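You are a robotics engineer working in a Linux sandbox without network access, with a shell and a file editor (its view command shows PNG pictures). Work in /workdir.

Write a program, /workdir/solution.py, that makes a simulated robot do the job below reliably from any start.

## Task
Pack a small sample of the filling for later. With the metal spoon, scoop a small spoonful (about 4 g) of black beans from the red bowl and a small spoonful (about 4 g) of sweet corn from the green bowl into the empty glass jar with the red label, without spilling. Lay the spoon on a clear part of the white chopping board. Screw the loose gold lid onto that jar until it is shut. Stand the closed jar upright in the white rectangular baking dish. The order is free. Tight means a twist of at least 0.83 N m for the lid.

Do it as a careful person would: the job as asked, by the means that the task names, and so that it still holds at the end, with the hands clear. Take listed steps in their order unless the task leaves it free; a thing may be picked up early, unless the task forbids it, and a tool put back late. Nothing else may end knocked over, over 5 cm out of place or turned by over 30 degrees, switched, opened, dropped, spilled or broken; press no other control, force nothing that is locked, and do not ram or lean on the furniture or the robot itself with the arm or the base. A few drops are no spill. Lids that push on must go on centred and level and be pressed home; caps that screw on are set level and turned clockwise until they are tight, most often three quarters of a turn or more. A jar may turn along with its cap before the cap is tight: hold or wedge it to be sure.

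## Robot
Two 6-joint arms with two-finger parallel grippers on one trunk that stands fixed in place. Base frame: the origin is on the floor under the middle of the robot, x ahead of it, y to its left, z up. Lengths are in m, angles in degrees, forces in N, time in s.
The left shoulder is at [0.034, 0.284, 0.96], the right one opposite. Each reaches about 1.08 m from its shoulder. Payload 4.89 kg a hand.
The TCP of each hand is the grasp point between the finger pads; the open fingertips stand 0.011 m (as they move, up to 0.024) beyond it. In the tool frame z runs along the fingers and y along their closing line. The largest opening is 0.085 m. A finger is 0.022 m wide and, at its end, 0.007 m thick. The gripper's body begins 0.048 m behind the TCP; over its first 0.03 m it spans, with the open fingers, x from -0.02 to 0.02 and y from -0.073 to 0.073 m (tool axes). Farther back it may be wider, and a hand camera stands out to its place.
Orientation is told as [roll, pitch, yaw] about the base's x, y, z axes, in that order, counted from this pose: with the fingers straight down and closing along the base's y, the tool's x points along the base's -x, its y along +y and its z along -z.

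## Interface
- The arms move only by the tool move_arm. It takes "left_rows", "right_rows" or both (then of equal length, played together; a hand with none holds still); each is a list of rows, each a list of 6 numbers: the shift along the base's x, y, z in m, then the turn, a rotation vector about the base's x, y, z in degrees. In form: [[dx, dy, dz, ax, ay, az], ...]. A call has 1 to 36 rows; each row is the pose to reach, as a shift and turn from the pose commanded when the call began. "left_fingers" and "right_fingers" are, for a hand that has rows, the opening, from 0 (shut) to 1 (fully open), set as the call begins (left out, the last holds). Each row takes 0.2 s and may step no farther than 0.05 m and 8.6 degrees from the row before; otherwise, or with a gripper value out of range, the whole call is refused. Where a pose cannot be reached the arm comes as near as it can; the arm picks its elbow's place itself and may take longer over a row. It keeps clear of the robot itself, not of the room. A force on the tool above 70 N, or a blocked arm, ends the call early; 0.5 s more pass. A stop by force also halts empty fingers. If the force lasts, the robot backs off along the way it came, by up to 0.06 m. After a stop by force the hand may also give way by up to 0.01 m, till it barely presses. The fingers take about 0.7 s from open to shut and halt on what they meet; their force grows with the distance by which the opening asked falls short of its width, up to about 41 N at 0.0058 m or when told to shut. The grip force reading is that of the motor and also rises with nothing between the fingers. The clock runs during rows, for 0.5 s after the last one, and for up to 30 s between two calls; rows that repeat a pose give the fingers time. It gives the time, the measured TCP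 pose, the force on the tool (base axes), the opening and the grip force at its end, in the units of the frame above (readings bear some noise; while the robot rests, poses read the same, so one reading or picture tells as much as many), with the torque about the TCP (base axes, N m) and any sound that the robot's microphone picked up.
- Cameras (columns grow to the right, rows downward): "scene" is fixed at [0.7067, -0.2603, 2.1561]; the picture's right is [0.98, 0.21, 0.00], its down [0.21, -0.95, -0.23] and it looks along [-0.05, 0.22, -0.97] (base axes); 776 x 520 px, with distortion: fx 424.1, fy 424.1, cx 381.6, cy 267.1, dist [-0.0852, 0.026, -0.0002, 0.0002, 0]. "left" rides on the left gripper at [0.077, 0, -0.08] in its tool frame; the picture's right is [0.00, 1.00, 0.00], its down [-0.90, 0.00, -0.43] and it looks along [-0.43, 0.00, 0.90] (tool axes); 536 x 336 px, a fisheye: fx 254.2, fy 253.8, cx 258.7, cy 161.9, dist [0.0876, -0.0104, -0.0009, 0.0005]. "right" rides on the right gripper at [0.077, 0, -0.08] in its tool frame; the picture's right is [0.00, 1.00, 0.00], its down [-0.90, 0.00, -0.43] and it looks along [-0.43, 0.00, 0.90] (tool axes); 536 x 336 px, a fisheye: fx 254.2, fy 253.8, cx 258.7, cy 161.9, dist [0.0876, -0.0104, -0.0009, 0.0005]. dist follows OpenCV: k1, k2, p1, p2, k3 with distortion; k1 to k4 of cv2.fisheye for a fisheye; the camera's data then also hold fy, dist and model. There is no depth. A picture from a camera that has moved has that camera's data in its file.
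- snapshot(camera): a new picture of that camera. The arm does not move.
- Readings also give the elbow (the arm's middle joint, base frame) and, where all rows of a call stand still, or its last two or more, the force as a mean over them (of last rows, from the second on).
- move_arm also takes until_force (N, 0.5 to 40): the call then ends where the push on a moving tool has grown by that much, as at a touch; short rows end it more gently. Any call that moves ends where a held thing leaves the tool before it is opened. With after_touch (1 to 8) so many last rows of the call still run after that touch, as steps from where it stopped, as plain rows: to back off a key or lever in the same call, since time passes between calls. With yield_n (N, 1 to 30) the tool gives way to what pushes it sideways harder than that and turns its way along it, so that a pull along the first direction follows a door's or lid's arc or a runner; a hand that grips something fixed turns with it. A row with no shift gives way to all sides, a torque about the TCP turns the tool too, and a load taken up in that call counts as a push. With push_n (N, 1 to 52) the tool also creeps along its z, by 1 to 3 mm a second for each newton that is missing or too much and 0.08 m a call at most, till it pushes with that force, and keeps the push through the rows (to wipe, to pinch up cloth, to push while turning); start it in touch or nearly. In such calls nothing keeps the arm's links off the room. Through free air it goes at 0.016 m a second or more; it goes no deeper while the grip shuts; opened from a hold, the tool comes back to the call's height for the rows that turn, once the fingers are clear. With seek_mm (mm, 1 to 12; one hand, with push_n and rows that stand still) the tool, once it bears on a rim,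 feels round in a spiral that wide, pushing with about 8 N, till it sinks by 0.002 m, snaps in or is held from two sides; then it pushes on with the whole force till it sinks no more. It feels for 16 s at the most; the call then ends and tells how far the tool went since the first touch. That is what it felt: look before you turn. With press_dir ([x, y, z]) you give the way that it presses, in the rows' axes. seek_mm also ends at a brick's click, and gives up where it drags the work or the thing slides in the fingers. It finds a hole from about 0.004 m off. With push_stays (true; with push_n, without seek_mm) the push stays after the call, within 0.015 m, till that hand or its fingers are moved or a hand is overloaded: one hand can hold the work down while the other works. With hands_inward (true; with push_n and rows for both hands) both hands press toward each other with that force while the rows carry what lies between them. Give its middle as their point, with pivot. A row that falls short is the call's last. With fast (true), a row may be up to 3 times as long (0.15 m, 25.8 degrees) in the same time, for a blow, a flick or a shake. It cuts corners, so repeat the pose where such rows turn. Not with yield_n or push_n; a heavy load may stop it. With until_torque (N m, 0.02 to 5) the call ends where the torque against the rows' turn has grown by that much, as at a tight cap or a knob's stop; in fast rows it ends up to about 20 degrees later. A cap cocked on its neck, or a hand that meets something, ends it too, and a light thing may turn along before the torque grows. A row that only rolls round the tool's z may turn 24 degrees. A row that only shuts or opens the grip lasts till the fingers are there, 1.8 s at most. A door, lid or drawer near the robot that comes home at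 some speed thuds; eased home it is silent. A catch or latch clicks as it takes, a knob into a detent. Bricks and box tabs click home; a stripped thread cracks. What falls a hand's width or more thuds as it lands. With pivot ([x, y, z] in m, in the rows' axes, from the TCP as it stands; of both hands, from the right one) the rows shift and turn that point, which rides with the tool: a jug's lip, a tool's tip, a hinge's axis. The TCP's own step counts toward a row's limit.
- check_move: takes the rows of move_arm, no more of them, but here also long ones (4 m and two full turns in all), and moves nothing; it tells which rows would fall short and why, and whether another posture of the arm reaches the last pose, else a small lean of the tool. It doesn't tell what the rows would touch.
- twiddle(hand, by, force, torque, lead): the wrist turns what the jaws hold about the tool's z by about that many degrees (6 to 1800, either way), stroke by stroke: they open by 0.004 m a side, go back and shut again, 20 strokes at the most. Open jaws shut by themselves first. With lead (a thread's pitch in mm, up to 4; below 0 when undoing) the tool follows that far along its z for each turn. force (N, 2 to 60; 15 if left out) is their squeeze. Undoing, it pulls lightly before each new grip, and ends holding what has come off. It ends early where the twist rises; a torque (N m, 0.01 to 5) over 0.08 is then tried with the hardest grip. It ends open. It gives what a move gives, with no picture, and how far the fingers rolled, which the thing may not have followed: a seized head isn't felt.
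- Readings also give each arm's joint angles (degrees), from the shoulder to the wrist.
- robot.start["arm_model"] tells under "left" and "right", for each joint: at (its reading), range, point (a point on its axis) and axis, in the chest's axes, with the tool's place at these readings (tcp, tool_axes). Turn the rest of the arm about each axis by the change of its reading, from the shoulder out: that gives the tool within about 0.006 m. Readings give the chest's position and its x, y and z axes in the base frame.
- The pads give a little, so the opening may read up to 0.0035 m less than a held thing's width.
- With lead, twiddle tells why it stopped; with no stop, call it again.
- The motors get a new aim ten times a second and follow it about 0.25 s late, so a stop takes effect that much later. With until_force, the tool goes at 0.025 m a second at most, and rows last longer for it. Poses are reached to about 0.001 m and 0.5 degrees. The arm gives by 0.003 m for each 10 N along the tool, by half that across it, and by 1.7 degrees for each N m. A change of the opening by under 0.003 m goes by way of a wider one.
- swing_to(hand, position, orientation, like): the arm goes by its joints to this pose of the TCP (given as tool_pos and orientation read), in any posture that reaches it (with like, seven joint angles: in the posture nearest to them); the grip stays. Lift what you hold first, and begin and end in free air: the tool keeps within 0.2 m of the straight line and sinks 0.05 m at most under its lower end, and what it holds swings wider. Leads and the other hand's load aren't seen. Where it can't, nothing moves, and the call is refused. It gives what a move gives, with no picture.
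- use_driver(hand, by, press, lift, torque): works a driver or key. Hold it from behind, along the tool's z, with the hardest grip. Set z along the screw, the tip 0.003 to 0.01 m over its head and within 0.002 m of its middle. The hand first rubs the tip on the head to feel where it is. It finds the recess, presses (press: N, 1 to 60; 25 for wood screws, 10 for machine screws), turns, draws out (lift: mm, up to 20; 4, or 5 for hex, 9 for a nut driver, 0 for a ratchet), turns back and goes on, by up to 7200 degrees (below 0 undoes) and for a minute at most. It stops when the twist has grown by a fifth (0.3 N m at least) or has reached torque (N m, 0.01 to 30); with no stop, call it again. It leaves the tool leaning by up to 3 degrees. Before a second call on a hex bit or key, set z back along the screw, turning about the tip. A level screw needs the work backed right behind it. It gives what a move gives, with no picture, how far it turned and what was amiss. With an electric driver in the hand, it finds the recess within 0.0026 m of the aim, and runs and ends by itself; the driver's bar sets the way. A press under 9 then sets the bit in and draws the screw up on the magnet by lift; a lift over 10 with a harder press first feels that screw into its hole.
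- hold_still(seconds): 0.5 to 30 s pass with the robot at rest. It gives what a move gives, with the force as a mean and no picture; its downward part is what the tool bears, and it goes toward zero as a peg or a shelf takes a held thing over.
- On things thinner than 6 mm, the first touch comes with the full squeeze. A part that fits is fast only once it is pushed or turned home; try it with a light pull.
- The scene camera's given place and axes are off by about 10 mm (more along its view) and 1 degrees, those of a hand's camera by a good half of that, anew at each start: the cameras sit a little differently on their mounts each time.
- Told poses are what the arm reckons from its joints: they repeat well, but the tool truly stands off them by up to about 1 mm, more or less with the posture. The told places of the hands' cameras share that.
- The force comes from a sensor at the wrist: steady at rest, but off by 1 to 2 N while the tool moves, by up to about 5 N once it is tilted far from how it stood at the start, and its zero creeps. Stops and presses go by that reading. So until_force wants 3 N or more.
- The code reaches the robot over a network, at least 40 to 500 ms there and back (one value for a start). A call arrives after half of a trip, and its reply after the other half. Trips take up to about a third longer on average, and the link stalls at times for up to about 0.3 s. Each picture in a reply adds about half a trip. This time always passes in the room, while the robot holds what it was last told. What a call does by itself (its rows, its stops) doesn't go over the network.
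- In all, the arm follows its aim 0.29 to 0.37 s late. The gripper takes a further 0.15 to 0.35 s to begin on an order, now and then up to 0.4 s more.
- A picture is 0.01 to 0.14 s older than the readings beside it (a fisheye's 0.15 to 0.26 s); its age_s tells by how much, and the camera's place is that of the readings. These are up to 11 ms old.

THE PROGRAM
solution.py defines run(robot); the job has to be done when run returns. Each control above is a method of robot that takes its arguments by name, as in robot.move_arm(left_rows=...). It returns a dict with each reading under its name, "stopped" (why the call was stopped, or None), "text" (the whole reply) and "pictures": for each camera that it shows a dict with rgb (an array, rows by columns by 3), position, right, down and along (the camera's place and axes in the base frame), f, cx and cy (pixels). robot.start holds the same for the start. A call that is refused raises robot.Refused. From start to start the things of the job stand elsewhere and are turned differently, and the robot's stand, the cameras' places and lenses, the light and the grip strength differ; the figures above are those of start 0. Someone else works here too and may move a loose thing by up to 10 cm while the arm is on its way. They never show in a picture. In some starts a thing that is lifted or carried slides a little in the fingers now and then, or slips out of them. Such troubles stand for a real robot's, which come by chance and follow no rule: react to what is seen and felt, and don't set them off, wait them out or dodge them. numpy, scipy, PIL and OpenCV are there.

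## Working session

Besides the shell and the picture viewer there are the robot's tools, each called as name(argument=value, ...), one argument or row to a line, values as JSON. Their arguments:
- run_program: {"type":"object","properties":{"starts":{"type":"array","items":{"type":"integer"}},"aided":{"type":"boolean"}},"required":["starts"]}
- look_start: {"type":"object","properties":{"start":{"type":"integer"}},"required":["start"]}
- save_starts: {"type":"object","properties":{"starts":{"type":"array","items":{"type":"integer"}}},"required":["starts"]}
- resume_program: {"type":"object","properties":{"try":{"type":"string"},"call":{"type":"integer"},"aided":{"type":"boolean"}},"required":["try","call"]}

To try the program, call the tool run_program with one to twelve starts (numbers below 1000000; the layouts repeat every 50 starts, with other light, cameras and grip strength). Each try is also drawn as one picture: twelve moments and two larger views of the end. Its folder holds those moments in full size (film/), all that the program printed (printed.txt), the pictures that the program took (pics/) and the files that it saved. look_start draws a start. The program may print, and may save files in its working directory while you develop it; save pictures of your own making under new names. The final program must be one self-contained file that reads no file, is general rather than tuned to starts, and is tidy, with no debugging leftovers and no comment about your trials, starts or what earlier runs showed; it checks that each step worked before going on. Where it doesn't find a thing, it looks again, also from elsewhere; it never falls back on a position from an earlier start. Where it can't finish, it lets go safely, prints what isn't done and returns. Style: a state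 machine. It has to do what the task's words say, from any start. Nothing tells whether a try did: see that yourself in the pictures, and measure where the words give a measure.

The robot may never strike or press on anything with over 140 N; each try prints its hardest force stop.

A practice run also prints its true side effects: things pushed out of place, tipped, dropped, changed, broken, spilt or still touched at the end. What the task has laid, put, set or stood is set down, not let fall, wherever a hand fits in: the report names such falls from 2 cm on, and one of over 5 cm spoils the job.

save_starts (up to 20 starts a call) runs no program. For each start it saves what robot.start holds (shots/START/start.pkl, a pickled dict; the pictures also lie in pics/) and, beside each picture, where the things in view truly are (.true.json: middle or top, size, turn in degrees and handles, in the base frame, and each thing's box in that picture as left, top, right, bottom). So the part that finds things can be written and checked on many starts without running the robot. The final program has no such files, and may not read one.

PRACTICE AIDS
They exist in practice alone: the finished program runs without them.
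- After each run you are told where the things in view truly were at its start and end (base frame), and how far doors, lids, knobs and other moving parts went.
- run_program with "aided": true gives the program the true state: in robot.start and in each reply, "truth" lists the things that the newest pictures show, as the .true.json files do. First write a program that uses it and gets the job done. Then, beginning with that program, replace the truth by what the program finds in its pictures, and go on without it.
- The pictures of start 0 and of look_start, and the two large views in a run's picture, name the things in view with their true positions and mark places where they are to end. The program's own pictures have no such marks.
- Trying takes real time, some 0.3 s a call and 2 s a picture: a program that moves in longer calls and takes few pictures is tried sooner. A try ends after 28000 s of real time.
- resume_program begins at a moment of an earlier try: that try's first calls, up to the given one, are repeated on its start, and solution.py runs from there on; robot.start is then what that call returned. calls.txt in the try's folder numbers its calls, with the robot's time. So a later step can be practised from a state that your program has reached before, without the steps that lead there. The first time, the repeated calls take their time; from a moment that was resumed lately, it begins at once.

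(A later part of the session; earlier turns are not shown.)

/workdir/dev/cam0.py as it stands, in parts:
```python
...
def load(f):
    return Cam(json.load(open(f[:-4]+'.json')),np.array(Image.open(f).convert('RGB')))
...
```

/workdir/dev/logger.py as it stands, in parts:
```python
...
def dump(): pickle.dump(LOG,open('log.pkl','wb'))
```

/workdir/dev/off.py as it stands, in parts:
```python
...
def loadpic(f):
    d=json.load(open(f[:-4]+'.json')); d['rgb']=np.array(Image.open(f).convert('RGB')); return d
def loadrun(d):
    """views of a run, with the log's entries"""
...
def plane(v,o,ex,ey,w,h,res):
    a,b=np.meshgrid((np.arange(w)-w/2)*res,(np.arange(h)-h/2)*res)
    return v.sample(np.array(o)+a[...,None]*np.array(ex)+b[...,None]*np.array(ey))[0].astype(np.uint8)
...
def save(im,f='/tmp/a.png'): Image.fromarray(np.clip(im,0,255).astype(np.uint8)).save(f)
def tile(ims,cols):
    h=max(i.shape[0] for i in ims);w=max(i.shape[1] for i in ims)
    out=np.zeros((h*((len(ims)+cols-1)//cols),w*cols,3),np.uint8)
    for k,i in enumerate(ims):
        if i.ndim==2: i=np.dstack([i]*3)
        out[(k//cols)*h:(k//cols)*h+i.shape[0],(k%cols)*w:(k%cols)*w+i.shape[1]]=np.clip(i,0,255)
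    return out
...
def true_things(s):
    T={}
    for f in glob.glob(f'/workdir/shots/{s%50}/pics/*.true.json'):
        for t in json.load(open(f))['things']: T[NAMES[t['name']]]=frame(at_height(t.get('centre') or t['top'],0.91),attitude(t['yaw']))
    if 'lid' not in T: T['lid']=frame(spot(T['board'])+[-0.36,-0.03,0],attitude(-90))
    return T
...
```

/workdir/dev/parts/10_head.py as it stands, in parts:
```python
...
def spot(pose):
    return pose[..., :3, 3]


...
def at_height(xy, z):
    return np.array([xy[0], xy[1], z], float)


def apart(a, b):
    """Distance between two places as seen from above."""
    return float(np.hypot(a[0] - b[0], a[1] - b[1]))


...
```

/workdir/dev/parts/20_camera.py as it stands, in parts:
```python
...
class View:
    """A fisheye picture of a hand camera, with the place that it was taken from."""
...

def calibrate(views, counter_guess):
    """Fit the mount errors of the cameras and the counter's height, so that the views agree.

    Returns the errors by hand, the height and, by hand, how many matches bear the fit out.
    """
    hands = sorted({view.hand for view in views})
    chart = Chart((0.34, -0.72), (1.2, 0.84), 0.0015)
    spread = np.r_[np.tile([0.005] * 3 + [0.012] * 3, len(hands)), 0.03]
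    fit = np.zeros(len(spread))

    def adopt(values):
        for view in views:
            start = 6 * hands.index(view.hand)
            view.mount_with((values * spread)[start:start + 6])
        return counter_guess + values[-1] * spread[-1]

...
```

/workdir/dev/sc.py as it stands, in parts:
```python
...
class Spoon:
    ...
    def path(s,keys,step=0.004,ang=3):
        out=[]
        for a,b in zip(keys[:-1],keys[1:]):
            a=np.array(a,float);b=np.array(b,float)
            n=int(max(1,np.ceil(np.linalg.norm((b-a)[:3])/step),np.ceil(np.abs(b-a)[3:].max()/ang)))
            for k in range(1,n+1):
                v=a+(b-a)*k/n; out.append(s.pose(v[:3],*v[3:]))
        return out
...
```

run_program(
  starts=[51,54,55,57,58,60,62,66,68,69],
  aided=true,
)

```text
start 51: the program ran to its end; ended at 40 s after 29 calls; force stops 0; side effects: none; picture: runs/013_start51/film.png
truly, at the start (base frame, m): spoon middle [0.633, 0.449, 0.919], turned -125.0 degrees; bean bowl middle [0.672, 0.132, 0.947], turned 162.0 degrees; sauce jar middle [0.664, -0.024, 0.989], turned -84.0 degrees; corn bowl middle [0.708, -0.234, 0.946], turned -180.0 degrees; chopping board top [0.96, -0.27, 0.919], turned -88.0 degrees; dish top [0.97, 0.233, 0.916], turned -140.0 degrees
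truly, at the end (base frame, m): spoon middle [0.633, 0.449, 0.919], turned -125.0 degrees; bean bowl middle [0.672, 0.132, 0.947], turned 162.0 degrees; sauce jar middle [0.664, -0.024, 0.989], turned -84.0 degrees; corn bowl middle [0.708, -0.234, 0.946], turned -180.0 degrees; chopping board top [0.96, -0.27, 0.919], turned -88.0 degrees; dish top [0.97, 0.233, 0.916], turned -140.0 degrees; corn tortilla middle [0.87, 0.602, 0.917], its own corners [[0.797, 0.631, 0.917], [0.842, 0.531, 0.917], [0.941, 0.573, 0.917], [0.898, 0.671, 0.917]], 100% lying open; corn tortilla middle [0.869, 0.617, 0.916], its own corners [[0.824, 0.678, 0.916], [0.814, 0.562, 0.916], [0.922, 0.564, 0.916], [0.924, 0.672, 0.916]], 100% lying open; plate middle [0.875, 0.61, 0.92], turned -90.0 degrees; corn tortilla middle [0.878, 0.615, 0.919], its own corners [[0.804, 0.614, 0.919], [0.868, 0.537, 0.919], [0.954, 0.616, 0.919], [0.877, 0.694, 0.918]], 100% lying open; corn tortilla middle [0.884, 0.607, 0.92], its own corners [[0.815, 0.576, 0.921], [0.916, 0.535, 0.92], [0.959, 0.628, 0.92], [0.851, 0.681, 0.921]], 100% lying open; baking dish middle [0.97, 0.233, 0.94], turned -140.0 degrees; lid middle [0.6, -0.3, 0.917], turned -90.0 degrees; cheese bowl middle [1.075, 0.505, 0.948], turned -90.0 degrees
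truly, parts that move: top drawer unit drawer slides from 0 (shut) to 475 (open) mm: 0 at the start, 0 to 0 on the way, 0 at the end; dial turns from 0 (shut) to 355 (open) degrees: 0 at the start, 0 to 0 on the way, 0 at the end
done 39.6

start 54: the program ran to its end; ended at 40 s after 29 calls; force stops 0; side effects: none; picture: runs/013_start54/film.png
truly, at the start (base frame, m): spoon middle [0.576, 0.582, 0.919], turned 123.0 degrees; bean bowl middle [0.463, 0.24, 0.947], turned -66.0 degrees; sauce jar middle [0.576, 0.081, 0.989], turned -84.0 degrees; corn bowl middle [0.629, -0.149, 0.946], turned -20.0 degrees; chopping board top [0.86, -0.22, 0.919], turned -88.0 degrees; dish top [0.886, 0.254, 0.916], turned -52.0 degrees; lid middle [0.5, -0.25, 0.917], turned -90.0 degrees
truly, at the end (base frame, m): spoon middle [0.576, 0.582, 0.919], turned 123.0 degrees; bean bowl middle [0.463, 0.24, 0.947], turned -66.0 degrees; sauce jar middle [0.576, 0.081, 0.989], turned -84.0 degrees; corn bowl middle [0.629, -0.149, 0.946], turned -20.0 degrees; chopping board top [0.86, -0.22, 0.919], turned -88.0 degrees; dish top [0.886, 0.254, 0.916], turned -52.0 degrees; corn tortilla middle [0.77, 0.652, 0.917], its own corners [[0.697, 0.681, 0.917], [0.742, 0.581, 0.917], [0.841, 0.623, 0.917], [0.798, 0.721, 0.917]], 100% lying open; corn tortilla middle [0.769, 0.667, 0.916], its own corners [[0.724, 0.728, 0.916], [0.714, 0.612, 0.916], [0.822, 0.614, 0.916], [0.824, 0.722, 0.916]], 100% lying open; plate middle [0.775, 0.66, 0.92], turned -90.0 degrees; corn tortilla middle [0.778, 0.665, 0.919], its own corners [[0.704, 0.664, 0.919], [0.768, 0.587, 0.919], [0.854, 0.666, 0.919], [0.777, 0.744, 0.918]], 100% lying open; corn tortilla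 middle [0.784, 0.657, 0.92], its own corners [[0.715, 0.626, 0.921], [0.816, 0.585, 0.92], [0.859, 0.678, 0.92], [0.751, 0.731, 0.921]], 100% lying open; cheese bowl middle [0.975, 0.555, 0.948], turned -90.0 degrees; lid middle [0.5, -0.25, 0.917], turned -90.0 degrees; frying pan middle [0.55, -0.701, 0.998], turned -90.0 degrees; gas range front left knob middle [0.387, -0.703, 0.856], turned to 0.0 degrees (shut 0.0, open 160.0)
truly, parts that move: top drawer unit drawer slides from 0 (shut) to 475 (open) mm: 0 at the start, 0 to 0 on the way, 0 at the end; gas range front left knob turns from 0 (shut) to 160 (open) degrees: 0 at the start, 0 to 0 on the way, 0 at the end; dial turns from 0 (shut) to 355 (open) degrees: 0 at the start, 0 to 0 on the way, 0 at the end
done 39.8

start 55: the program ran to its end; ended at 43 s after 29 calls; force stops 0; side effects: none; picture: runs/013_start55/film.png
truly, at the start (base frame, m): spoon middle [0.637, 0.455, 0.919], turned 77.0 degrees; bean bowl middle [0.512, 0.343, 0.947], turned 96.0 degrees; sauce jar middle [0.702, 0.042, 0.989], turned -40.0 degrees; corn bowl middle [0.557, -0.143, 0.946], turned -174.0 degrees; chopping board top [0.91, -0.27, 0.919], turned -88.0 degrees; dish top [0.931, 0.178, 0.916], turned -80.0 degrees; lid middle [0.55, -0.3, 0.917], turned -90.0 degrees
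truly, at the end (base frame, m): spoon middle [0.637, 0.455, 0.919], turned 77.0 degrees; bean bowl middle [0.512, 0.343, 0.947], turned 96.0 degrees; sauce jar middle [0.702, 0.042, 0.989], turned -40.0 degrees; corn bowl middle [0.557, -0.143, 0.946], turned -174.0 degrees; chopping board top [0.91, -0.27, 0.919], turned -88.0 degrees; dish top [0.931, 0.178, 0.916], turned -80.0 degrees; corn tortilla middle [0.82, 0.602, 0.917], its own corners [[0.747, 0.631, 0.917], [0.792, 0.531, 0.917], [0.891, 0.573, 0.917], [0.848, 0.671, 0.917]], 100% lying open; corn tortilla middle [0.819, 0.617, 0.916], its own corners [[0.774, 0.678, 0.916], [0.764, 0.562, 0.916], [0.872, 0.564, 0.916], [0.874, 0.672, 0.916]], 100% lying open; plate middle [0.825, 0.61, 0.92], turned -90.0 degrees; corn tortilla middle [0.834, 0.607, 0.92], its own corners [[0.765, 0.576, 0.921], [0.866, 0.535, 0.92], [0.909, 0.627, 0.92], [0.801, 0.681, 0.921]], 100% lying open; corn tortilla middle [0.828, 0.615, 0.919], its own corners [[0.754, 0.613, 0.919], [0.818, 0.537, 0.919], [0.904, 0.616, 0.919], [0.827, 0.694, 0.918]], 100% lying open; cheese bowl middle [1.025, 0.505, 0.948], turned -90.0 degrees; lid middle [0.55, -0.3, 0.917], turned -90.0 degrees; baking dish middle [0.931, 0.178, 0.94], turned -80.0 degrees; bowl scraper middle [0.83, 0.81, 0.916], turned 0.0 degrees
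truly, parts that move: top drawer unit drawer slides from 0 (shut) to 475 (open) mm: 0 at the start, 0 to 0 on the way, 0 at the end; dial turns from 0 (shut) to 355 (open) degrees: 0 at the start, 0 to 0 on the way, 0 at the end; kitchen scale tare button slides from 0 (shut) to 2 (open) mm: -0 at the start, -0 to -0 on the way, -0 at the end
done 42.4

start 57: the program ran to its end; ended at 46 s after 29 calls; force stops 0; side effects: none; picture: runs/013_start57/film.png
truly, at the start (base frame, m): spoon middle [0.618, 0.378, 0.919], turned 171.0 degrees; bean bowl middle [0.668, 0.109, 0.947], turned -87.0 degrees; sauce jar middle [0.537, -0.19, 0.989], turned -150.0 degrees; corn bowl middle [0.715, -0.345, 0.946], turned 91.0 degrees; chopping board top [0.96, -0.27, 0.919], turned -88.0 degrees; dish top [0.968, 0.171, 0.916], turned -116.0 degrees; lid middle [0.6, -0.3, 0.917], turned -90.0 degrees
truly, at the end (base frame, m): spoon middle [0.618, 0.378, 0.919], turned 171.0 degrees; bean bowl middle [0.668, 0.109, 0.947], turned -87.0 degrees; sauce jar middle [0.537, -0.19, 0.989], turned -150.0 degrees; corn bowl middle [0.715, -0.345, 0.946], turned 91.0 degrees; chopping board top [0.96, -0.27, 0.919], turned -88.0 degrees; dish top [0.968, 0.171, 0.916], turned -116.0 degrees; corn tortilla middle [0.87, 0.602, 0.917], its own corners [[0.797, 0.631, 0.917], [0.842, 0.531, 0.917], [0.941, 0.573, 0.917], [0.898, 0.671, 0.917]], 100% lying open; plate middle [0.875, 0.61, 0.92], turned -90.0 degrees; corn tortilla middle [0.869, 0.617, 0.916], its own corners [[0.824, 0.678, 0.916], [0.814, 0.562, 0.916], [0.922, 0.564, 0.916], [0.924, 0.672, 0.916]], 100% lying open; corn tortilla middle [0.884, 0.607, 0.92], its own corners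 [[0.815, 0.576, 0.921], [0.916, 0.535, 0.92], [0.959, 0.627, 0.92], [0.851, 0.681, 0.921]], 100% lying open; corn tortilla middle [0.878, 0.615, 0.919], its own corners [[0.804, 0.613, 0.919], [0.868, 0.537, 0.919], [0.954, 0.616, 0.919], [0.877, 0.694, 0.918]], 100% lying open; baking dish middle [0.968, 0.171, 0.94], turned -116.0 degrees; lid middle [0.6, -0.3, 0.917], turned -90.0 degrees
truly, parts that move: dial turns from 0 (shut) to 355 (open) degrees: 0 at the start, 0 to 0 on the way, 0 at the end
done 45.7

start 58: the program ran to its end; ended at 49 s after 29 calls; force stops 0; side effects: none; picture: runs/013_start58/film.png
truly, at the start (base frame, m): spoon middle [0.612, 0.396, 0.919], turned 83.0 degrees; bean bowl middle [0.476, 0.431, 0.947], turned 141.0 degrees; sauce jar middle [0.438, -0.142, 0.989], turned 100.0 degrees; corn bowl middle [0.596, -0.052, 0.946], turned -107.0 degrees; chopping board top [0.86, -0.22, 0.919], turned -88.0 degrees; dish top [0.86, 0.218, 0.916], turned 163.0 degrees; lid middle [0.5, -0.25, 0.917], turned -90.0 degrees
truly, at the end (base frame, m): spoon middle [0.677, 0.368, 0.919], turned 75.0 degrees; bean bowl middle [0.476, 0.431, 0.947], turned 141.0 degrees; sauce jar middle [0.438, -0.142, 0.989], turned 100.0 degrees; corn bowl middle [0.596, -0.052, 0.946], turned -107.0 degrees; chopping board top [0.86, -0.22, 0.919], turned -88.0 degrees; dish top [0.86, 0.218, 0.916], turned 163.0 degrees; corn tortilla middle [0.77, 0.652, 0.917], its own corners [[0.697, 0.681, 0.917], [0.742, 0.581, 0.917], [0.841, 0.623, 0.917], [0.798, 0.721, 0.917]], 100% lying open; baking dish middle [0.86, 0.218, 0.94], turned 163.0 degrees; plate middle [0.775, 0.66, 0.92], turned -90.0 degrees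; corn tortilla middle [0.784, 0.657, 0.92], its own corners [[0.715, 0.626, 0.921], [0.816, 0.585, 0.92], [0.859, 0.678, 0.92], [0.751, 0.731, 0.921]], 100% lying open; corn tortilla middle [0.769, 0.667, 0.916], its own corners [[0.724, 0.728, 0.916], [0.714, 0.612, 0.916], [0.822, 0.614, 0.916], [0.824, 0.722, 0.916]], 100% lying open; corn tortilla middle [0.778, 0.665, 0.919], its own corners [[0.704, 0.663, 0.919], [0.768, 0.587, 0.919], [0.854, 0.666, 0.919], [0.777, 0.744, 0.918]], 100% lying open; cheese bowl middle [0.975, 0.555, 0.948], turned -90.0 degrees; lid middle [0.5, -0.25, 0.917], turned -90.0 degrees; frying pan middle [0.55, -0.701, 0.998], turned -90.0 degrees; gas range front left knob middle [0.387, -0.703, 0.856], turned to 0.0 degrees (shut 0.0, open 160.0)
truly, parts that move: gas range front left knob turns from 0 (shut) to 160 (open) degrees: 0 at the start, 0 to 0 on the way, 0 at the end; dial turns from 0 (shut) to 355 (open) degrees: 0 at the start, 0 to 0 on the way, 0 at the end
done 48.2

start 60: the program ran to its end; ended at 51 s after 29 calls; force stops 0; side effects: none; picture: runs/013_start60/film.png
truly, at the start (base frame, m): spoon middle [0.657, 0.524, 0.919], turned -5.0 degrees; bean bowl middle [0.595, 0.359, 0.947], turned 6.0 degrees; sauce jar middle [0.646, 0.152, 0.989], turned 171.0 degrees; corn bowl middle [0.697, -0.122, 0.946], turned 11.0 degrees; chopping board top [0.96, -0.27, 0.919], turned -88.0 degrees; dish top [0.949, 0.213, 0.916], turned 66.0 degrees; lid middle [0.6, -0.3, 0.917], turned -90.0 degrees
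truly, at the end (base frame, m): spoon middle [0.657, 0.524, 0.919], turned -5.0 degrees; bean bowl middle [0.595, 0.359, 0.947], turned 6.0 degrees; sauce jar middle [0.646, 0.152, 0.989], turned 171.0 degrees; corn bowl middle [0.697, -0.122, 0.946], turned 11.0 degrees; chopping board top [0.96, -0.27, 0.919], turned -88.0 degrees; dish top [0.949, 0.213, 0.916], turned 66.0 degrees; corn tortilla middle [0.87, 0.602, 0.917], its own corners [[0.797, 0.631, 0.917], [0.842, 0.531, 0.917], [0.941, 0.573, 0.917], [0.898, 0.671, 0.917]], 100% lying open; corn tortilla middle [0.869, 0.617, 0.916], its own corners [[0.824, 0.678, 0.916], [0.814, 0.562, 0.916], [0.922, 0.564, 0.916], [0.924, 0.672, 0.916]], 100% lying open; plate middle [0.875, 0.61, 0.92], turned -90.0 degrees; corn tortilla middle [0.878, 0.615, 0.919], its own corners [[0.804, 0.613, 0.919], [0.868, 0.537, 0.919], [0.954, 0.616, 0.919], [0.877, 0.694, 0.918]], 100% lying open; corn tortilla middle [0.884, 0.607, 0.92], its own corners [[0.815, 0.576, 0.921], [0.916, 0.535, 0.92], [0.959, 0.627, 0.92], [0.851, 0.681, 0.921]], 100% lying open; bowl scraper middle [0.88, 0.81, 0.916], turned 0.0 degrees; cheese bowl middle [1.075, 0.505, 0.948], turned -90.0 degrees; lid middle [0.6, -0.3, 0.917], turned -90.0 degrees; kitchen scale tare button middle [1.033, 0.723, 0.929], slid to -0.0 (shut 0.0, open 0.002); baking dish middle [0.949, 0.213, 0.94], turned 66.0 degrees
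truly, parts that move: dial turns from 0 (shut) to 355 (open) degrees: 0 at the start, 0 to 0 on the way, 0 at the end; kitchen scale tare button slides from 0 (shut) to 2 (open) mm: -0 at the start, -0 to -0 on the way, -0 at the end
done 50.5

start 62: the program ran to its end; ended at 38 s after 29 calls; force stops 0; side effects: none; picture: runs/013_start62/film.png
truly, at the start (base frame, m): spoon middle [0.554, 0.508, 0.919], turned -72.0 degrees; bean bowl middle [0.629, 0.311, 0.947], turned -85.0 degrees; sauce jar middle [0.554, 0.035, 0.989], turned -101.0 degrees; corn bowl middle [0.648, -0.135, 0.946], turned 56.0 degrees; chopping board top [0.91, -0.27, 0.919], turned -88.0 degrees; dish top [0.825, 0.285, 0.916], turned -90.0 degrees; lid middle [0.55, -0.3, 0.917], turned -90.0 degrees; baking dish middle [0.825, 0.285, 0.94], turned -90.0 degrees
truly, at the end (base frame, m): spoon middle [0.554, 0.508, 0.919], turned -72.0 degrees; bean bowl middle [0.629, 0.311, 0.947], turned -85.0 degrees; sauce jar middle [0.554, 0.035, 0.989], turned -101.0 degrees; corn bowl middle [0.648, -0.135, 0.946], turned 56.0 degrees; chopping board top [0.91, -0.27, 0.919], turned -88.0 degrees; corn tortilla middle [0.82, 0.602, 0.917], its own corners [[0.747, 0.631, 0.917], [0.792, 0.531, 0.917], [0.891, 0.573, 0.917], [0.848, 0.671, 0.917]], 100% lying open; corn tortilla middle [0.819, 0.617, 0.916], its own corners [[0.774, 0.678, 0.916], [0.764, 0.562, 0.916], [0.872, 0.564, 0.916], [0.874, 0.672, 0.916]], 100% lying open; plate middle [0.825, 0.61, 0.92], turned -90.0 degrees; corn tortilla middle [0.828, 0.615, 0.919], its own corners [[0.754, 0.614, 0.919], [0.818, 0.537, 0.919], [0.904, 0.616, 0.919], [0.827, 0.694, 0.918]], 100% lying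 open; corn tortilla middle [0.834, 0.607, 0.92], its own corners [[0.765, 0.576, 0.921], [0.866, 0.535, 0.92], [0.909, 0.628, 0.92], [0.801, 0.681, 0.921]], 100% lying open; baking dish middle [0.825, 0.285, 0.94], turned -90.0 degrees; lid middle [0.55, -0.3, 0.917], turned -90.0 degrees; bowl scraper middle [0.83, 0.81, 0.916], turned 0.0 degrees
truly, parts that move: top drawer unit drawer slides from 0 (shut) to 475 (open) mm: 0 at the start, 0 to 0 on the way, 0 at the end; kitchen scale tare button slides from 0 (shut) to 2 (open) mm: -0 at the start, -0 to -0 on the way, -0 at the end
done 38.1

start 66: the program ran to its end; ended at 42 s after 29 calls; force stops 0; side effects: none; picture: runs/013_start66/film.png
truly, at the start (base frame, m): spoon middle [0.707, 0.315, 0.919], turned -89.0 degrees; bean bowl middle [0.575, 0.284, 0.947], turned -38.0 degrees; sauce jar middle [0.749, -0.057, 0.989], turned 140.0 degrees; corn bowl middle [0.559, -0.177, 0.946], turned -122.0 degrees; chopping board top [0.96, -0.32, 0.919], turned -88.0 degrees; dish top [0.939, 0.179, 0.916], turned -93.0 degrees; lid middle [0.6, -0.35, 0.917], turned -90.0 degrees
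truly, at the end (base frame, m): spoon middle [0.707, 0.315, 0.919], turned -89.0 degrees; bean bowl middle [0.575, 0.284, 0.947], turned -38.0 degrees; sauce jar middle [0.749, -0.057, 0.989], turned 140.0 degrees; corn bowl middle [0.559, -0.177, 0.946], turned -122.0 degrees; chopping board top [0.96, -0.32, 0.919], turned -88.0 degrees; dish top [0.939, 0.179, 0.916], turned -93.0 degrees; baking dish middle [0.939, 0.179, 0.94], turned -93.0 degrees; corn tortilla middle [0.87, 0.552, 0.917], its own corners [[0.797, 0.581, 0.917], [0.842, 0.481, 0.917], [0.941, 0.523, 0.917], [0.898, 0.621, 0.917]], 100% lying open; plate middle [0.875, 0.56, 0.92], turned -90.0 degrees; corn tortilla middle [0.884, 0.557, 0.92], its own corners [[0.815, 0.526, 0.921], [0.916, 0.485, 0.92], [0.959, 0.577, 0.92], [0.851, 0.631, 0.921]], 100% lying open; corn tortilla middle [0.878, 0.565, 0.919], its own corners [[0.804, 0.563, 0.919], [0.868, 0.487, 0.919], [0.954, 0.566, 0.919], [0.877, 0.644, 0.918]], 100% lying open; cheese bowl middle [1.075, 0.455, 0.948], turned -90.0 degrees; lid middle [0.6, -0.35, 0.917], turned -90.0 degrees
truly, parts that move: dial turns from 0 (shut) to 355 (open) degrees: 0 at the start, 0 to 0 on the way, 0 at the end; kitchen scale tare button slides from 0 (shut) to 2 (open) mm: -0 at the start, -0 to -0 on the way, -0 at the end
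done 41.7

start 68: the program ran to its end; ended at 44 s after 29 calls; force stops 0; side effects: none; picture: runs/013_start68/film.png
truly, at the start (base frame, m): spoon middle [0.562, 0.578, 0.919], turned -108.0 degrees; bean bowl middle [0.537, 0.319, 0.947], turned 44.0 degrees; sauce jar middle [0.664, 0.045, 0.989], turned -4.0 degrees; corn bowl middle [0.568, -0.092, 0.946], turned 119.0 degrees; chopping board top [0.91, -0.22, 0.919], turned -88.0 degrees; dish top [0.875, 0.242, 0.916], turned -176.0 degrees; lid middle [0.55, -0.25, 0.917], turned -90.0 degrees
truly, at the end (base frame, m): spoon middle [0.562, 0.578, 0.919], turned -108.0 degrees; bean bowl middle [0.537, 0.319, 0.947], turned 44.0 degrees; sauce jar middle [0.664, 0.045, 0.989], turned -4.0 degrees; corn bowl middle [0.568, -0.092, 0.946], turned 119.0 degrees; chopping board top [0.91, -0.22, 0.919], turned -88.0 degrees; dish top [0.875, 0.242, 0.916], turned -176.0 degrees; corn tortilla middle [0.82, 0.652, 0.917], its own corners [[0.747, 0.681, 0.917], [0.792, 0.581, 0.917], [0.891, 0.623, 0.917], [0.848, 0.721, 0.917]], 100% lying open; corn tortilla middle [0.819, 0.667, 0.916], its own corners [[0.774, 0.728, 0.916], [0.764, 0.612, 0.916], [0.872, 0.614, 0.916], [0.874, 0.722, 0.916]], 100% lying open; plate middle [0.825, 0.66, 0.92], turned -90.0 degrees; corn tortilla middle [0.828, 0.665, 0.919], its own corners [[0.754, 0.663, 0.919], [0.818, 0.587, 0.919], [0.904, 0.666, 0.919], [0.827, 0.744, 0.918]], 100% lying open; corn tortilla middle [0.834, 0.657, 0.92], its own corners [[0.765, 0.626, 0.921], [0.866, 0.585, 0.92], [0.909, 0.677, 0.92], [0.801, 0.731, 0.921]], 100% lying open; bowl scraper middle [0.83, 0.86, 0.916], turned 0.0 degrees; lid middle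 [0.55, -0.25, 0.917], turned -90.0 degrees; frying pan middle [0.6, -0.701, 0.998], turned -90.0 degrees; gas range front left knob middle [0.437, -0.703, 0.856], turned to 0.0 degrees (shut 0.0, open 160.0)
truly, parts that move: gas range front left knob turns from 0 (shut) to 160 (open) degrees: 0 at the start, 0 to 0 on the way, 0 at the end; dial turns from 0 (shut) to 355 (open) degrees: 0 at the start, 0 to 0 on the way, 0 at the end; kitchen scale tare button slides from 0 (shut) to 2 (open) mm: -0 at the start, -0 to -0 on the way, -0 at the end
done 43.3

start 69: the program ran to its end; ended at 42 s after 29 calls; force stops 0; side effects: none; picture: runs/013_start69/film.png
truly, at the start (base frame, m): spoon middle [0.699, 0.349, 0.919], turned 108.0 degrees; bean bowl middle [0.582, 0.128, 0.947], turned 84.0 degrees; sauce jar middle [0.73, 0.046, 0.989], turned 70.0 degrees; corn bowl middle [0.728, -0.184, 0.946], turned -161.0 degrees; chopping board top [0.96, -0.27, 0.919], turned -88.0 degrees; dish top [0.947, 0.182, 0.916], turned 78.0 degrees; lid middle [0.6, -0.3, 0.917], turned -90.0 degrees
truly, at the end (base frame, m): spoon middle [0.69, 0.405, 0.919], turned 107.0 degrees; bean bowl middle [0.582, 0.128, 0.947], turned 84.0 degrees; sauce jar middle [0.73, 0.046, 0.989], turned 70.0 degrees; corn bowl middle [0.728, -0.184, 0.946], turned -161.0 degrees; chopping board top [0.96, -0.27, 0.919], turned -88.0 degrees; dish top [0.947, 0.182, 0.916], turned 78.0 degrees; baking dish middle [0.947, 0.182, 0.94], turned 78.0 degrees; corn tortilla middle [0.87, 0.602, 0.917], its own corners [[0.797, 0.631, 0.917], [0.842, 0.531, 0.917], [0.941, 0.573, 0.917], [0.898, 0.671, 0.917]], 100% lying open; plate middle [0.875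, 0.61, 0.92], turned -90.0 degrees; corn tortilla middle [0.884, 0.607, 0.92], its own corners [[0.815, 0.576, 0.921], [0.916, 0.535, 0.92], [0.959, 0.627, 0.92], [0.851, 0.681, 0.921]], 100% lying open; corn tortilla middle [0.869, 0.617, 0.916], its own corners [[0.824, 0.678, 0.916], [0.814, 0.562, 0.916], [0.922, 0.564, 0.916], [0.924, 0.672, 0.916]], 100% lying open; corn tortilla middle [0.878, 0.615, 0.919], its own corners [[0.804, 0.613, 0.919], [0.868, 0.537, 0.919], [0.954, 0.616, 0.919], [0.877, 0.694, 0.918]], 100% lying open; cheese bowl middle [1.075, 0.505, 0.948], turned -90.0 degrees; lid middle [0.6, -0.3, 0.917], turned -90.0 degrees
truly, parts that move: dial turns from 0 (shut) to 355 (open) degrees: 0 at the start, 0 to 0 on the way, 0 at the end
done 42.1
```

```bash
cd /workdir; ls runs/012_start50; cat > /tmp/t3.py <<'E'
import sys,os; sys.path.insert(0,'/workdir/dev')
exec(open('/workdir/dev/off.py').read())
vs,log=loadrun('runs/012_start52')
ims=[]
for v in vs:
    im=v.rgb.copy(); m=(v.free_depth<1).astype(np.uint8); e=m-cv2.erode(m,np.ones((3,3)))>0; im[e]=(0,255,255); ims.append(cv2.resize(im,None,fx=0.75,fy=0.75,interpolation=cv2.INTER_AREA))
save(tile(ims,4))
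E
python3 /tmp/t3.py
```

```text
calls.txt
film
film.png
log.pkl
pics
printed.txt
solution.py
```

View /tmp/a.png

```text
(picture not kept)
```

```bash
cd /workdir; cat > /tmp/t4.py <<'E'
import sys,os; sys.path.insert(0,'/workdir/dev')
exec(open('/workdir/dev/off.py').read())
D={}
for d in sorted(glob.glob('runs/01[23]_start*')):
    vs,log=loadrun(d); t=time.time()
    sv=[v for v in vs if v.tag=='survey']
    e,z,sup=calibrate(sv,0.9); t=time.time()-t
    e2,z2,sup2=calibrate(vs,0.9)
    print(d[-2:],'z %.4f %.4f'%(z,z2),sup,'%.1fs'%t,'dL',((e['left']-e2['left'])*1000).round(1),'dR',((e['right']-e2['right'])*1000).round(1))
    D[int(d[-2:])]=(vs,e,z)
    prev=None
    for v in vs:
        p=v.log['belief'].get('spoon'); 
        tr=[x['centre'] for x in v.log['truth'] if x['name']=='spoon']
        if tr and prev and apart(tr[0],prev)>0.003: print('   spoon moved at',v.tag,tr[0],prev,spot(v.log['left']['pose']))
        if tr: prev=tr[0]
pickle.dump({k:([(v.file,v.log) for v in vs],e,z) for k,(vs,e,z) in D.items()},open('/tmp/data.pkl','wb'))
E
python3 /tmp/t4.py
```

```text
50 z 0.9115 0.9114 {'left': 376, 'right': 446} 3.5s dL [ 0.5 -0.9  0.2  1.8  0.6  0.3] dR [ 0.2 -1.3 -0.7  2.6  0.3 -0.6]
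52 z 0.9144 0.9118 {'left': 308, 'right': 533} 3.1s dL [ 2.8  0.8 -3.  -1.   4.1  0.1] dR [-0.3  0.5 -3.7 -0.3  0.3  0.3]
51 z 0.9134 0.9107 {'left': 427, 'right': 447} 3.2s dL [ 2.2  0.5 -3.9 -0.4  3.  -0. ] dR [-0.6  0.4 -3.5 -0.2 -0.3 -0.2]
54 z 0.9100 0.9085 {'left': 395, 'right': 365} 2.6s dL [ 0.5  2.7 -3.7 -4.7 -0.4 -1.8] dR [-1.6  1.1 -2.3 -1.9 -2.2  0.9]
55 z 0.9100 0.9091 {'left': 730, 'right': 529} 3.7s dL [ 0.6  1.1 -1.7 -1.6  0.6 -0.3] dR [ 0.8  0.8 -1.2 -1.2  1.7 -0. ]
57 z 0.9121 0.9110 {'left': 545, 'right': 573} 2.8s dL [ 1.4  0.  -1.5  0.1  2.   0.5] dR [-0.3  0.  -1.6  0.3 -0.2 -0.3]
58 z 0.9085 0.9080 {'left': 746, 'right': 640} 3.4s dL [ 0.1  0.6 -1.  -1.1  0.   0.4] dR [-0.5  0.5 -0.3 -0.9 -0.7  0.2]
   spoon moved at spoon near [0.677, 0.368, 0.919] [0.612, 0.396, 0.919] [0.6116 0.3959 0.9805]
60 z 0.9098 0.9094 {'left': 456, 'right': 521} 2.6s dL [ 1.2  1.5 -0.5 -2.7  1.8 -0.5] dR [-0.2  0.5 -0.5 -1.  -0.3 -0.5]
62 z 0.9157 0.9130 {'left': 248, 'right': 492} 3.3s dL [ 2.2 -0.1 -3.1  1.   2.7 -0.2] dR [-0.5  0.8 -4.  -0.8 -0.  -0.5]
66 z 0.9122 0.9113 {'left': 482, 'right': 497} 2.9s dL [ 0.7  0.8 -1.5 -1.2  0.9 -0.4] dR [-0.5  1.2 -1.2 -2.3 -0.7  0.2]
68 z 0.9108 0.9100 {'left': 541, 'right': 457} 2.9s dL [ 0.6  0.9 -1.2 -1.5  0.6  0.3] dR [ 0.1  0.3 -1.  -0.2  0.3 -0.2]
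69 z 0.9123 0.9108 {'left': 306, 'right': 530} 2.7s dL [ 1.3  0.9 -2.  -1.1  1.8 -0. ] dR [-0.8  0.9 -1.8 -1.4 -1.1 -0.6]
   spoon moved at spoon near [0.69, 0.404, 0.919] [0.699, 0.349, 0.919] [0.6987 0.3483 0.9799]
```

```bash
cd /workdir; python3 - <<'E'
f='dev/parts/20_camera.py'; s=open(f).read()
s=s.replace("def calibrate(views, counter_guess):","def calibrate(views, counter_guess, doubt):").replace("len(hands)), 0.03]","len(hands)), doubt]")
open(f,'w').write(s)
E
cat >> dev/off.py <<'E'
def dataset():
    D={}
    for k,(vl,e,z) in pickle.load(open('/tmp/data.pkl','rb')).items():
        vs=[]
        for f,l in vl:
            v=View(loadpic('/workdir/'+f),l['hand'],e[l['hand']],l['balls']); v.file=f; v.log=l; v.tag=l['tag']; vs.append(v)
        D[k]=vs
    return D
E
cat > /tmp/t5.py <<'E'
import sys,os; sys.path.insert(0,'/workdir/dev')
exec(open('/workdir/dev/off.py').read())
D=dataset(); O={}
for k,vs in D.items():
    sv=[v for v in vs if v.tag=='survey']
    e,z,sup=calibrate(sv,0.91,1e-5)
    e2,z2,sup2=calibrate(vs,0.91,1e-5)
    print(k,sup,'dL',((e['left']-e2['left'])*1000).round(1),'dR',((e['right']-e2['right'])*1000).round(1),'L',(e2['left']*1000).round(1))
    O[k]=([(v.file,v.log) for v in vs],e,z)
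pickle.dump(O,open('/tmp/data.pkl','wb'))
E
python3 /tmp/t5.py
```

```text
50 {'left': 354, 'right': 342} dL [ 0.4 -0.9  0.5  1.8  0.6  0.2] dR [ 0.6 -1.4 -0.4  2.7  0.8 -0.5] L [-6.7  3.1 -6.9  3.6 -1.2  5.3]
52 {'left': 287, 'right': 454} dL [ 2.8  0.9 -3.1 -1.2  4.   0.2] dR [-0.3  0.5 -3.8 -0.3  0.2  0.3] L [-2.8 -2.3 -6.6  3.7 -2.   5.6]
51 {'left': 377, 'right': 392} dL [ 2.1  0.4 -3.7 -0.2  2.9 -0. ] dR [-0.5  0.3 -3.2 -0.1 -0.3 -0.2] L [-1.1 -3.1 -9.8 13.4 -7.3 -4.5]
54 {'left': 378, 'right': 402} dL [ 0.5  2.7 -3.8 -4.7 -0.4 -1.8] dR [-1.6  1.3 -2.3 -2.2 -2.2  0.8] L [-0.7 -0.   5.8  0.9 -0.2 -2.6]
55 {'left': 650, 'right': 467} dL [ 0.7  1.2 -1.5 -1.9  0.7 -0.4] dR [ 0.8  0.5 -1.2 -0.8  1.6 -0. ] L [ 4.2  1.7 -6.9  0.8  1.3  3.3]
57 {'left': 579, 'right': 541} dL [ 1.5  0.  -1.6  0.1  2.   0.5] dR [-0.3  0.  -1.7  0.3 -0.2 -0.4] L [ 4.3 -2.8  1.7  5.  -9.1  0.3]
58 {'left': 738, 'right': 628} dL [ 0.2  0.6 -1.  -1.   0.   0.4] dR [-0.5  0.4 -0.3 -0.7 -0.6  0.2] L [ 5.9 -1.2  1.4 -0.7 -6.8 -1.8]
60 {'left': 465, 'right': 484} dL [ 1.4  1.5 -0.7 -2.7  1.9 -0.4] dR [-0.3  0.5 -0.7 -1.  -0.4 -0.5] L [  2.8   5.3  15.  -17.9   5.4  -3.9]
62 {'left': 219, 'right': 395} dL [ 2.1 -0.2 -2.8  1.   2.6 -0.3] dR [-0.3  0.6 -3.7 -0.5  0.1 -0.4] L [  3.8   1.9 -14.    1.9  -6.1  -4.6]
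66 {'left': 435, 'right': 529} dL [ 0.7  0.8 -1.4 -1.4  0.8 -0.3] dR [-0.5  1.2 -1.1 -2.3 -0.7  0.2] L [-3.   4.2 -5.9 -3.7  3.5 -1.7]
68 {'left': 518, 'right': 407} dL [ 0.7  0.9 -1.2 -1.5  0.6  0.3] dR [ 0.   0.3 -1.  -0.3  0.2 -0.1] L [ 2.7 -1.7 -0.7 -0.8 -7.3  0.6]
69 {'left': 269, 'right': 457} dL [ 1.3  1.  -2.  -1.2  1.8  0. ] dR [-0.8  0.8 -1.8 -1.3 -1.1 -0.5] L [  0.5  -1.1 -11.6  11.3  -4.   -0.5]
```

```bash
cd /workdir; sed -i 's/0.91,1e-5/0.91,0.0/g' /tmp/t5.py; python3 /tmp/t5.py
```

```text
50 {'left': 352, 'right': 341} dL [ 0.5 -1.1  0.4  2.1  0.8  0.2] dR [ 0.4 -1.  -0.3  2.   0.4 -0.5] L [-7.4  3.2 -5.   3.4 -2.   4.9]
52 {'left': 263, 'right': 466} dL [ 1.5  0.6  0.7 -0.7  3.  -1.4] dR [ 0.5 -0.2 -0.6  0.5  0.5  0.1] L [-3.4 -2.8 -4.7  4.  -2.3  5.5]
51 {'left': 396, 'right': 319} dL [ 1.   0.1 -0.6 -0.1  2.  -0.2] dR [ 0.5 -0.3  0.1  0.7  0.9  0.1] L [-1.6 -3.6 -8.6 14.3 -7.9 -4.6]
54 {'left': 378, 'right': 400} dL [-0.2  2.3 -1.9 -4.5 -1.2 -2.2] dR [-0.9  1.  -0.4 -2.1 -1.4  1.3] L [ 0.   0.4  3.9  0.7  0.6 -2.2]
55 {'left': 650, 'right': 469} dL [ 0.4  1.  -0.6 -1.7  0.4 -0.5] dR [ 1.   0.4 -0.2 -0.8  1.9  0.1] L [ 4.6  1.9 -7.8  0.6  1.6  3.4]
57 {'left': 554, 'right': 543} dL [ 0.9 -0.  -0.  -0.   1.4  0.2] dR [ 0.2  0.1  0.  -0.3  0.1  0.2] L [ 4.  -2.9  2.8  5.  -9.3  0.1]
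58 {'left': 734, 'right': 622} dL [ 0.1  0.7 -0.5 -1.3 -0.   0.1] dR [-0.4  0.5  0.1 -1.  -0.5  0.4] L [ 6.5 -0.9 -0.9 -0.8 -6.5 -1.2]
60 {'left': 464, 'right': 482} dL [ 1.1  1.2 -0.1 -2.2  1.7 -0.6] dR [-0.1  0.3 -0.  -0.7 -0.2 -0.4] L [  3.    5.7  14.3 -18.4   5.6  -3.7]
62 {'left': 104, 'right': 368} dL [ 0.3 -1.6  0.9  4.4  0.5 -1.9] dR [ 0.7 -0.1 -0.6  0.1  0.9 -0.4] L [  2.5  -0.  -10.6   5.   -7.3  -5.9]
66 {'left': 423, 'right': 545} dL [ 0.9  0.9 -0.3 -1.7  1.5 -0.4] dR [-0.1  0.8  0.3 -1.5 -0.2  0.7] L [-3.6  3.9 -4.4 -3.4  3.  -1.9]
68 {'left': 518, 'right': 414} dL [ 0.4  0.6 -0.2 -1.2  0.5  0.1] dR [ 0.3  0.1  0.1 -0.   0.5  0. ] L [ 2.7 -1.7 -0.7 -0.8 -7.3  0.6]
69 {'left': 229, 'right': 483} dL [ 0.8  1.  -0.  -1.4  1.3 -0.2] dR [-0.1  0.5  0.  -0.9 -0.4 -0.3] L [  0.2  -1.2 -10.5  11.3  -4.4  -0.6]
```

```bash
cd /workdir; cat > /tmp/t6.py <<'E'
import sys,os; sys.path.insert(0,'/workdir/dev')
exec(open('/workdir/dev/off.py').read())
D=dataset(); ims=[]
for tag,n,z,res in (('jar','jar',1.068,0.0003),('lid','lid',0.9245,0.0003),('corn','corn',0.982,0.0005),('spoon near','spoon',0.922,0.0008)):
  for k in (55,57,60,66,68,50):
    T=true_things(k); v=[v for v in D[k] if v.tag==tag][0]; P=T[n]
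    ims.append(plane(v,at_height(spot(P),z),P[:3,0],-P[:3,1],260,260,res))
save(tile(ims,6))
ims=[]
for tag,n,z,res in (('dish','dish',0.97,0.001),('board','board',0.919,0.001)):
  for k in (55,58,60):
    T=true_things(k); v=[v for v in D[k] if v.tag==tag][0]; P=T[n]
    im=plane(v,at_height(spot(P),z),P[:3,0],-P[:3,1],500,340,res)
    for a in range(0,500,50): im[:,a]=im[:,a]*0.7
    for a in range(20,340,50): im[a]=im[a]*0.7
    ims.append(im)
save(tile(ims,3),'/tmp/b.png')
E
python3 /tmp/t6.py
```

```text
(no output)
```

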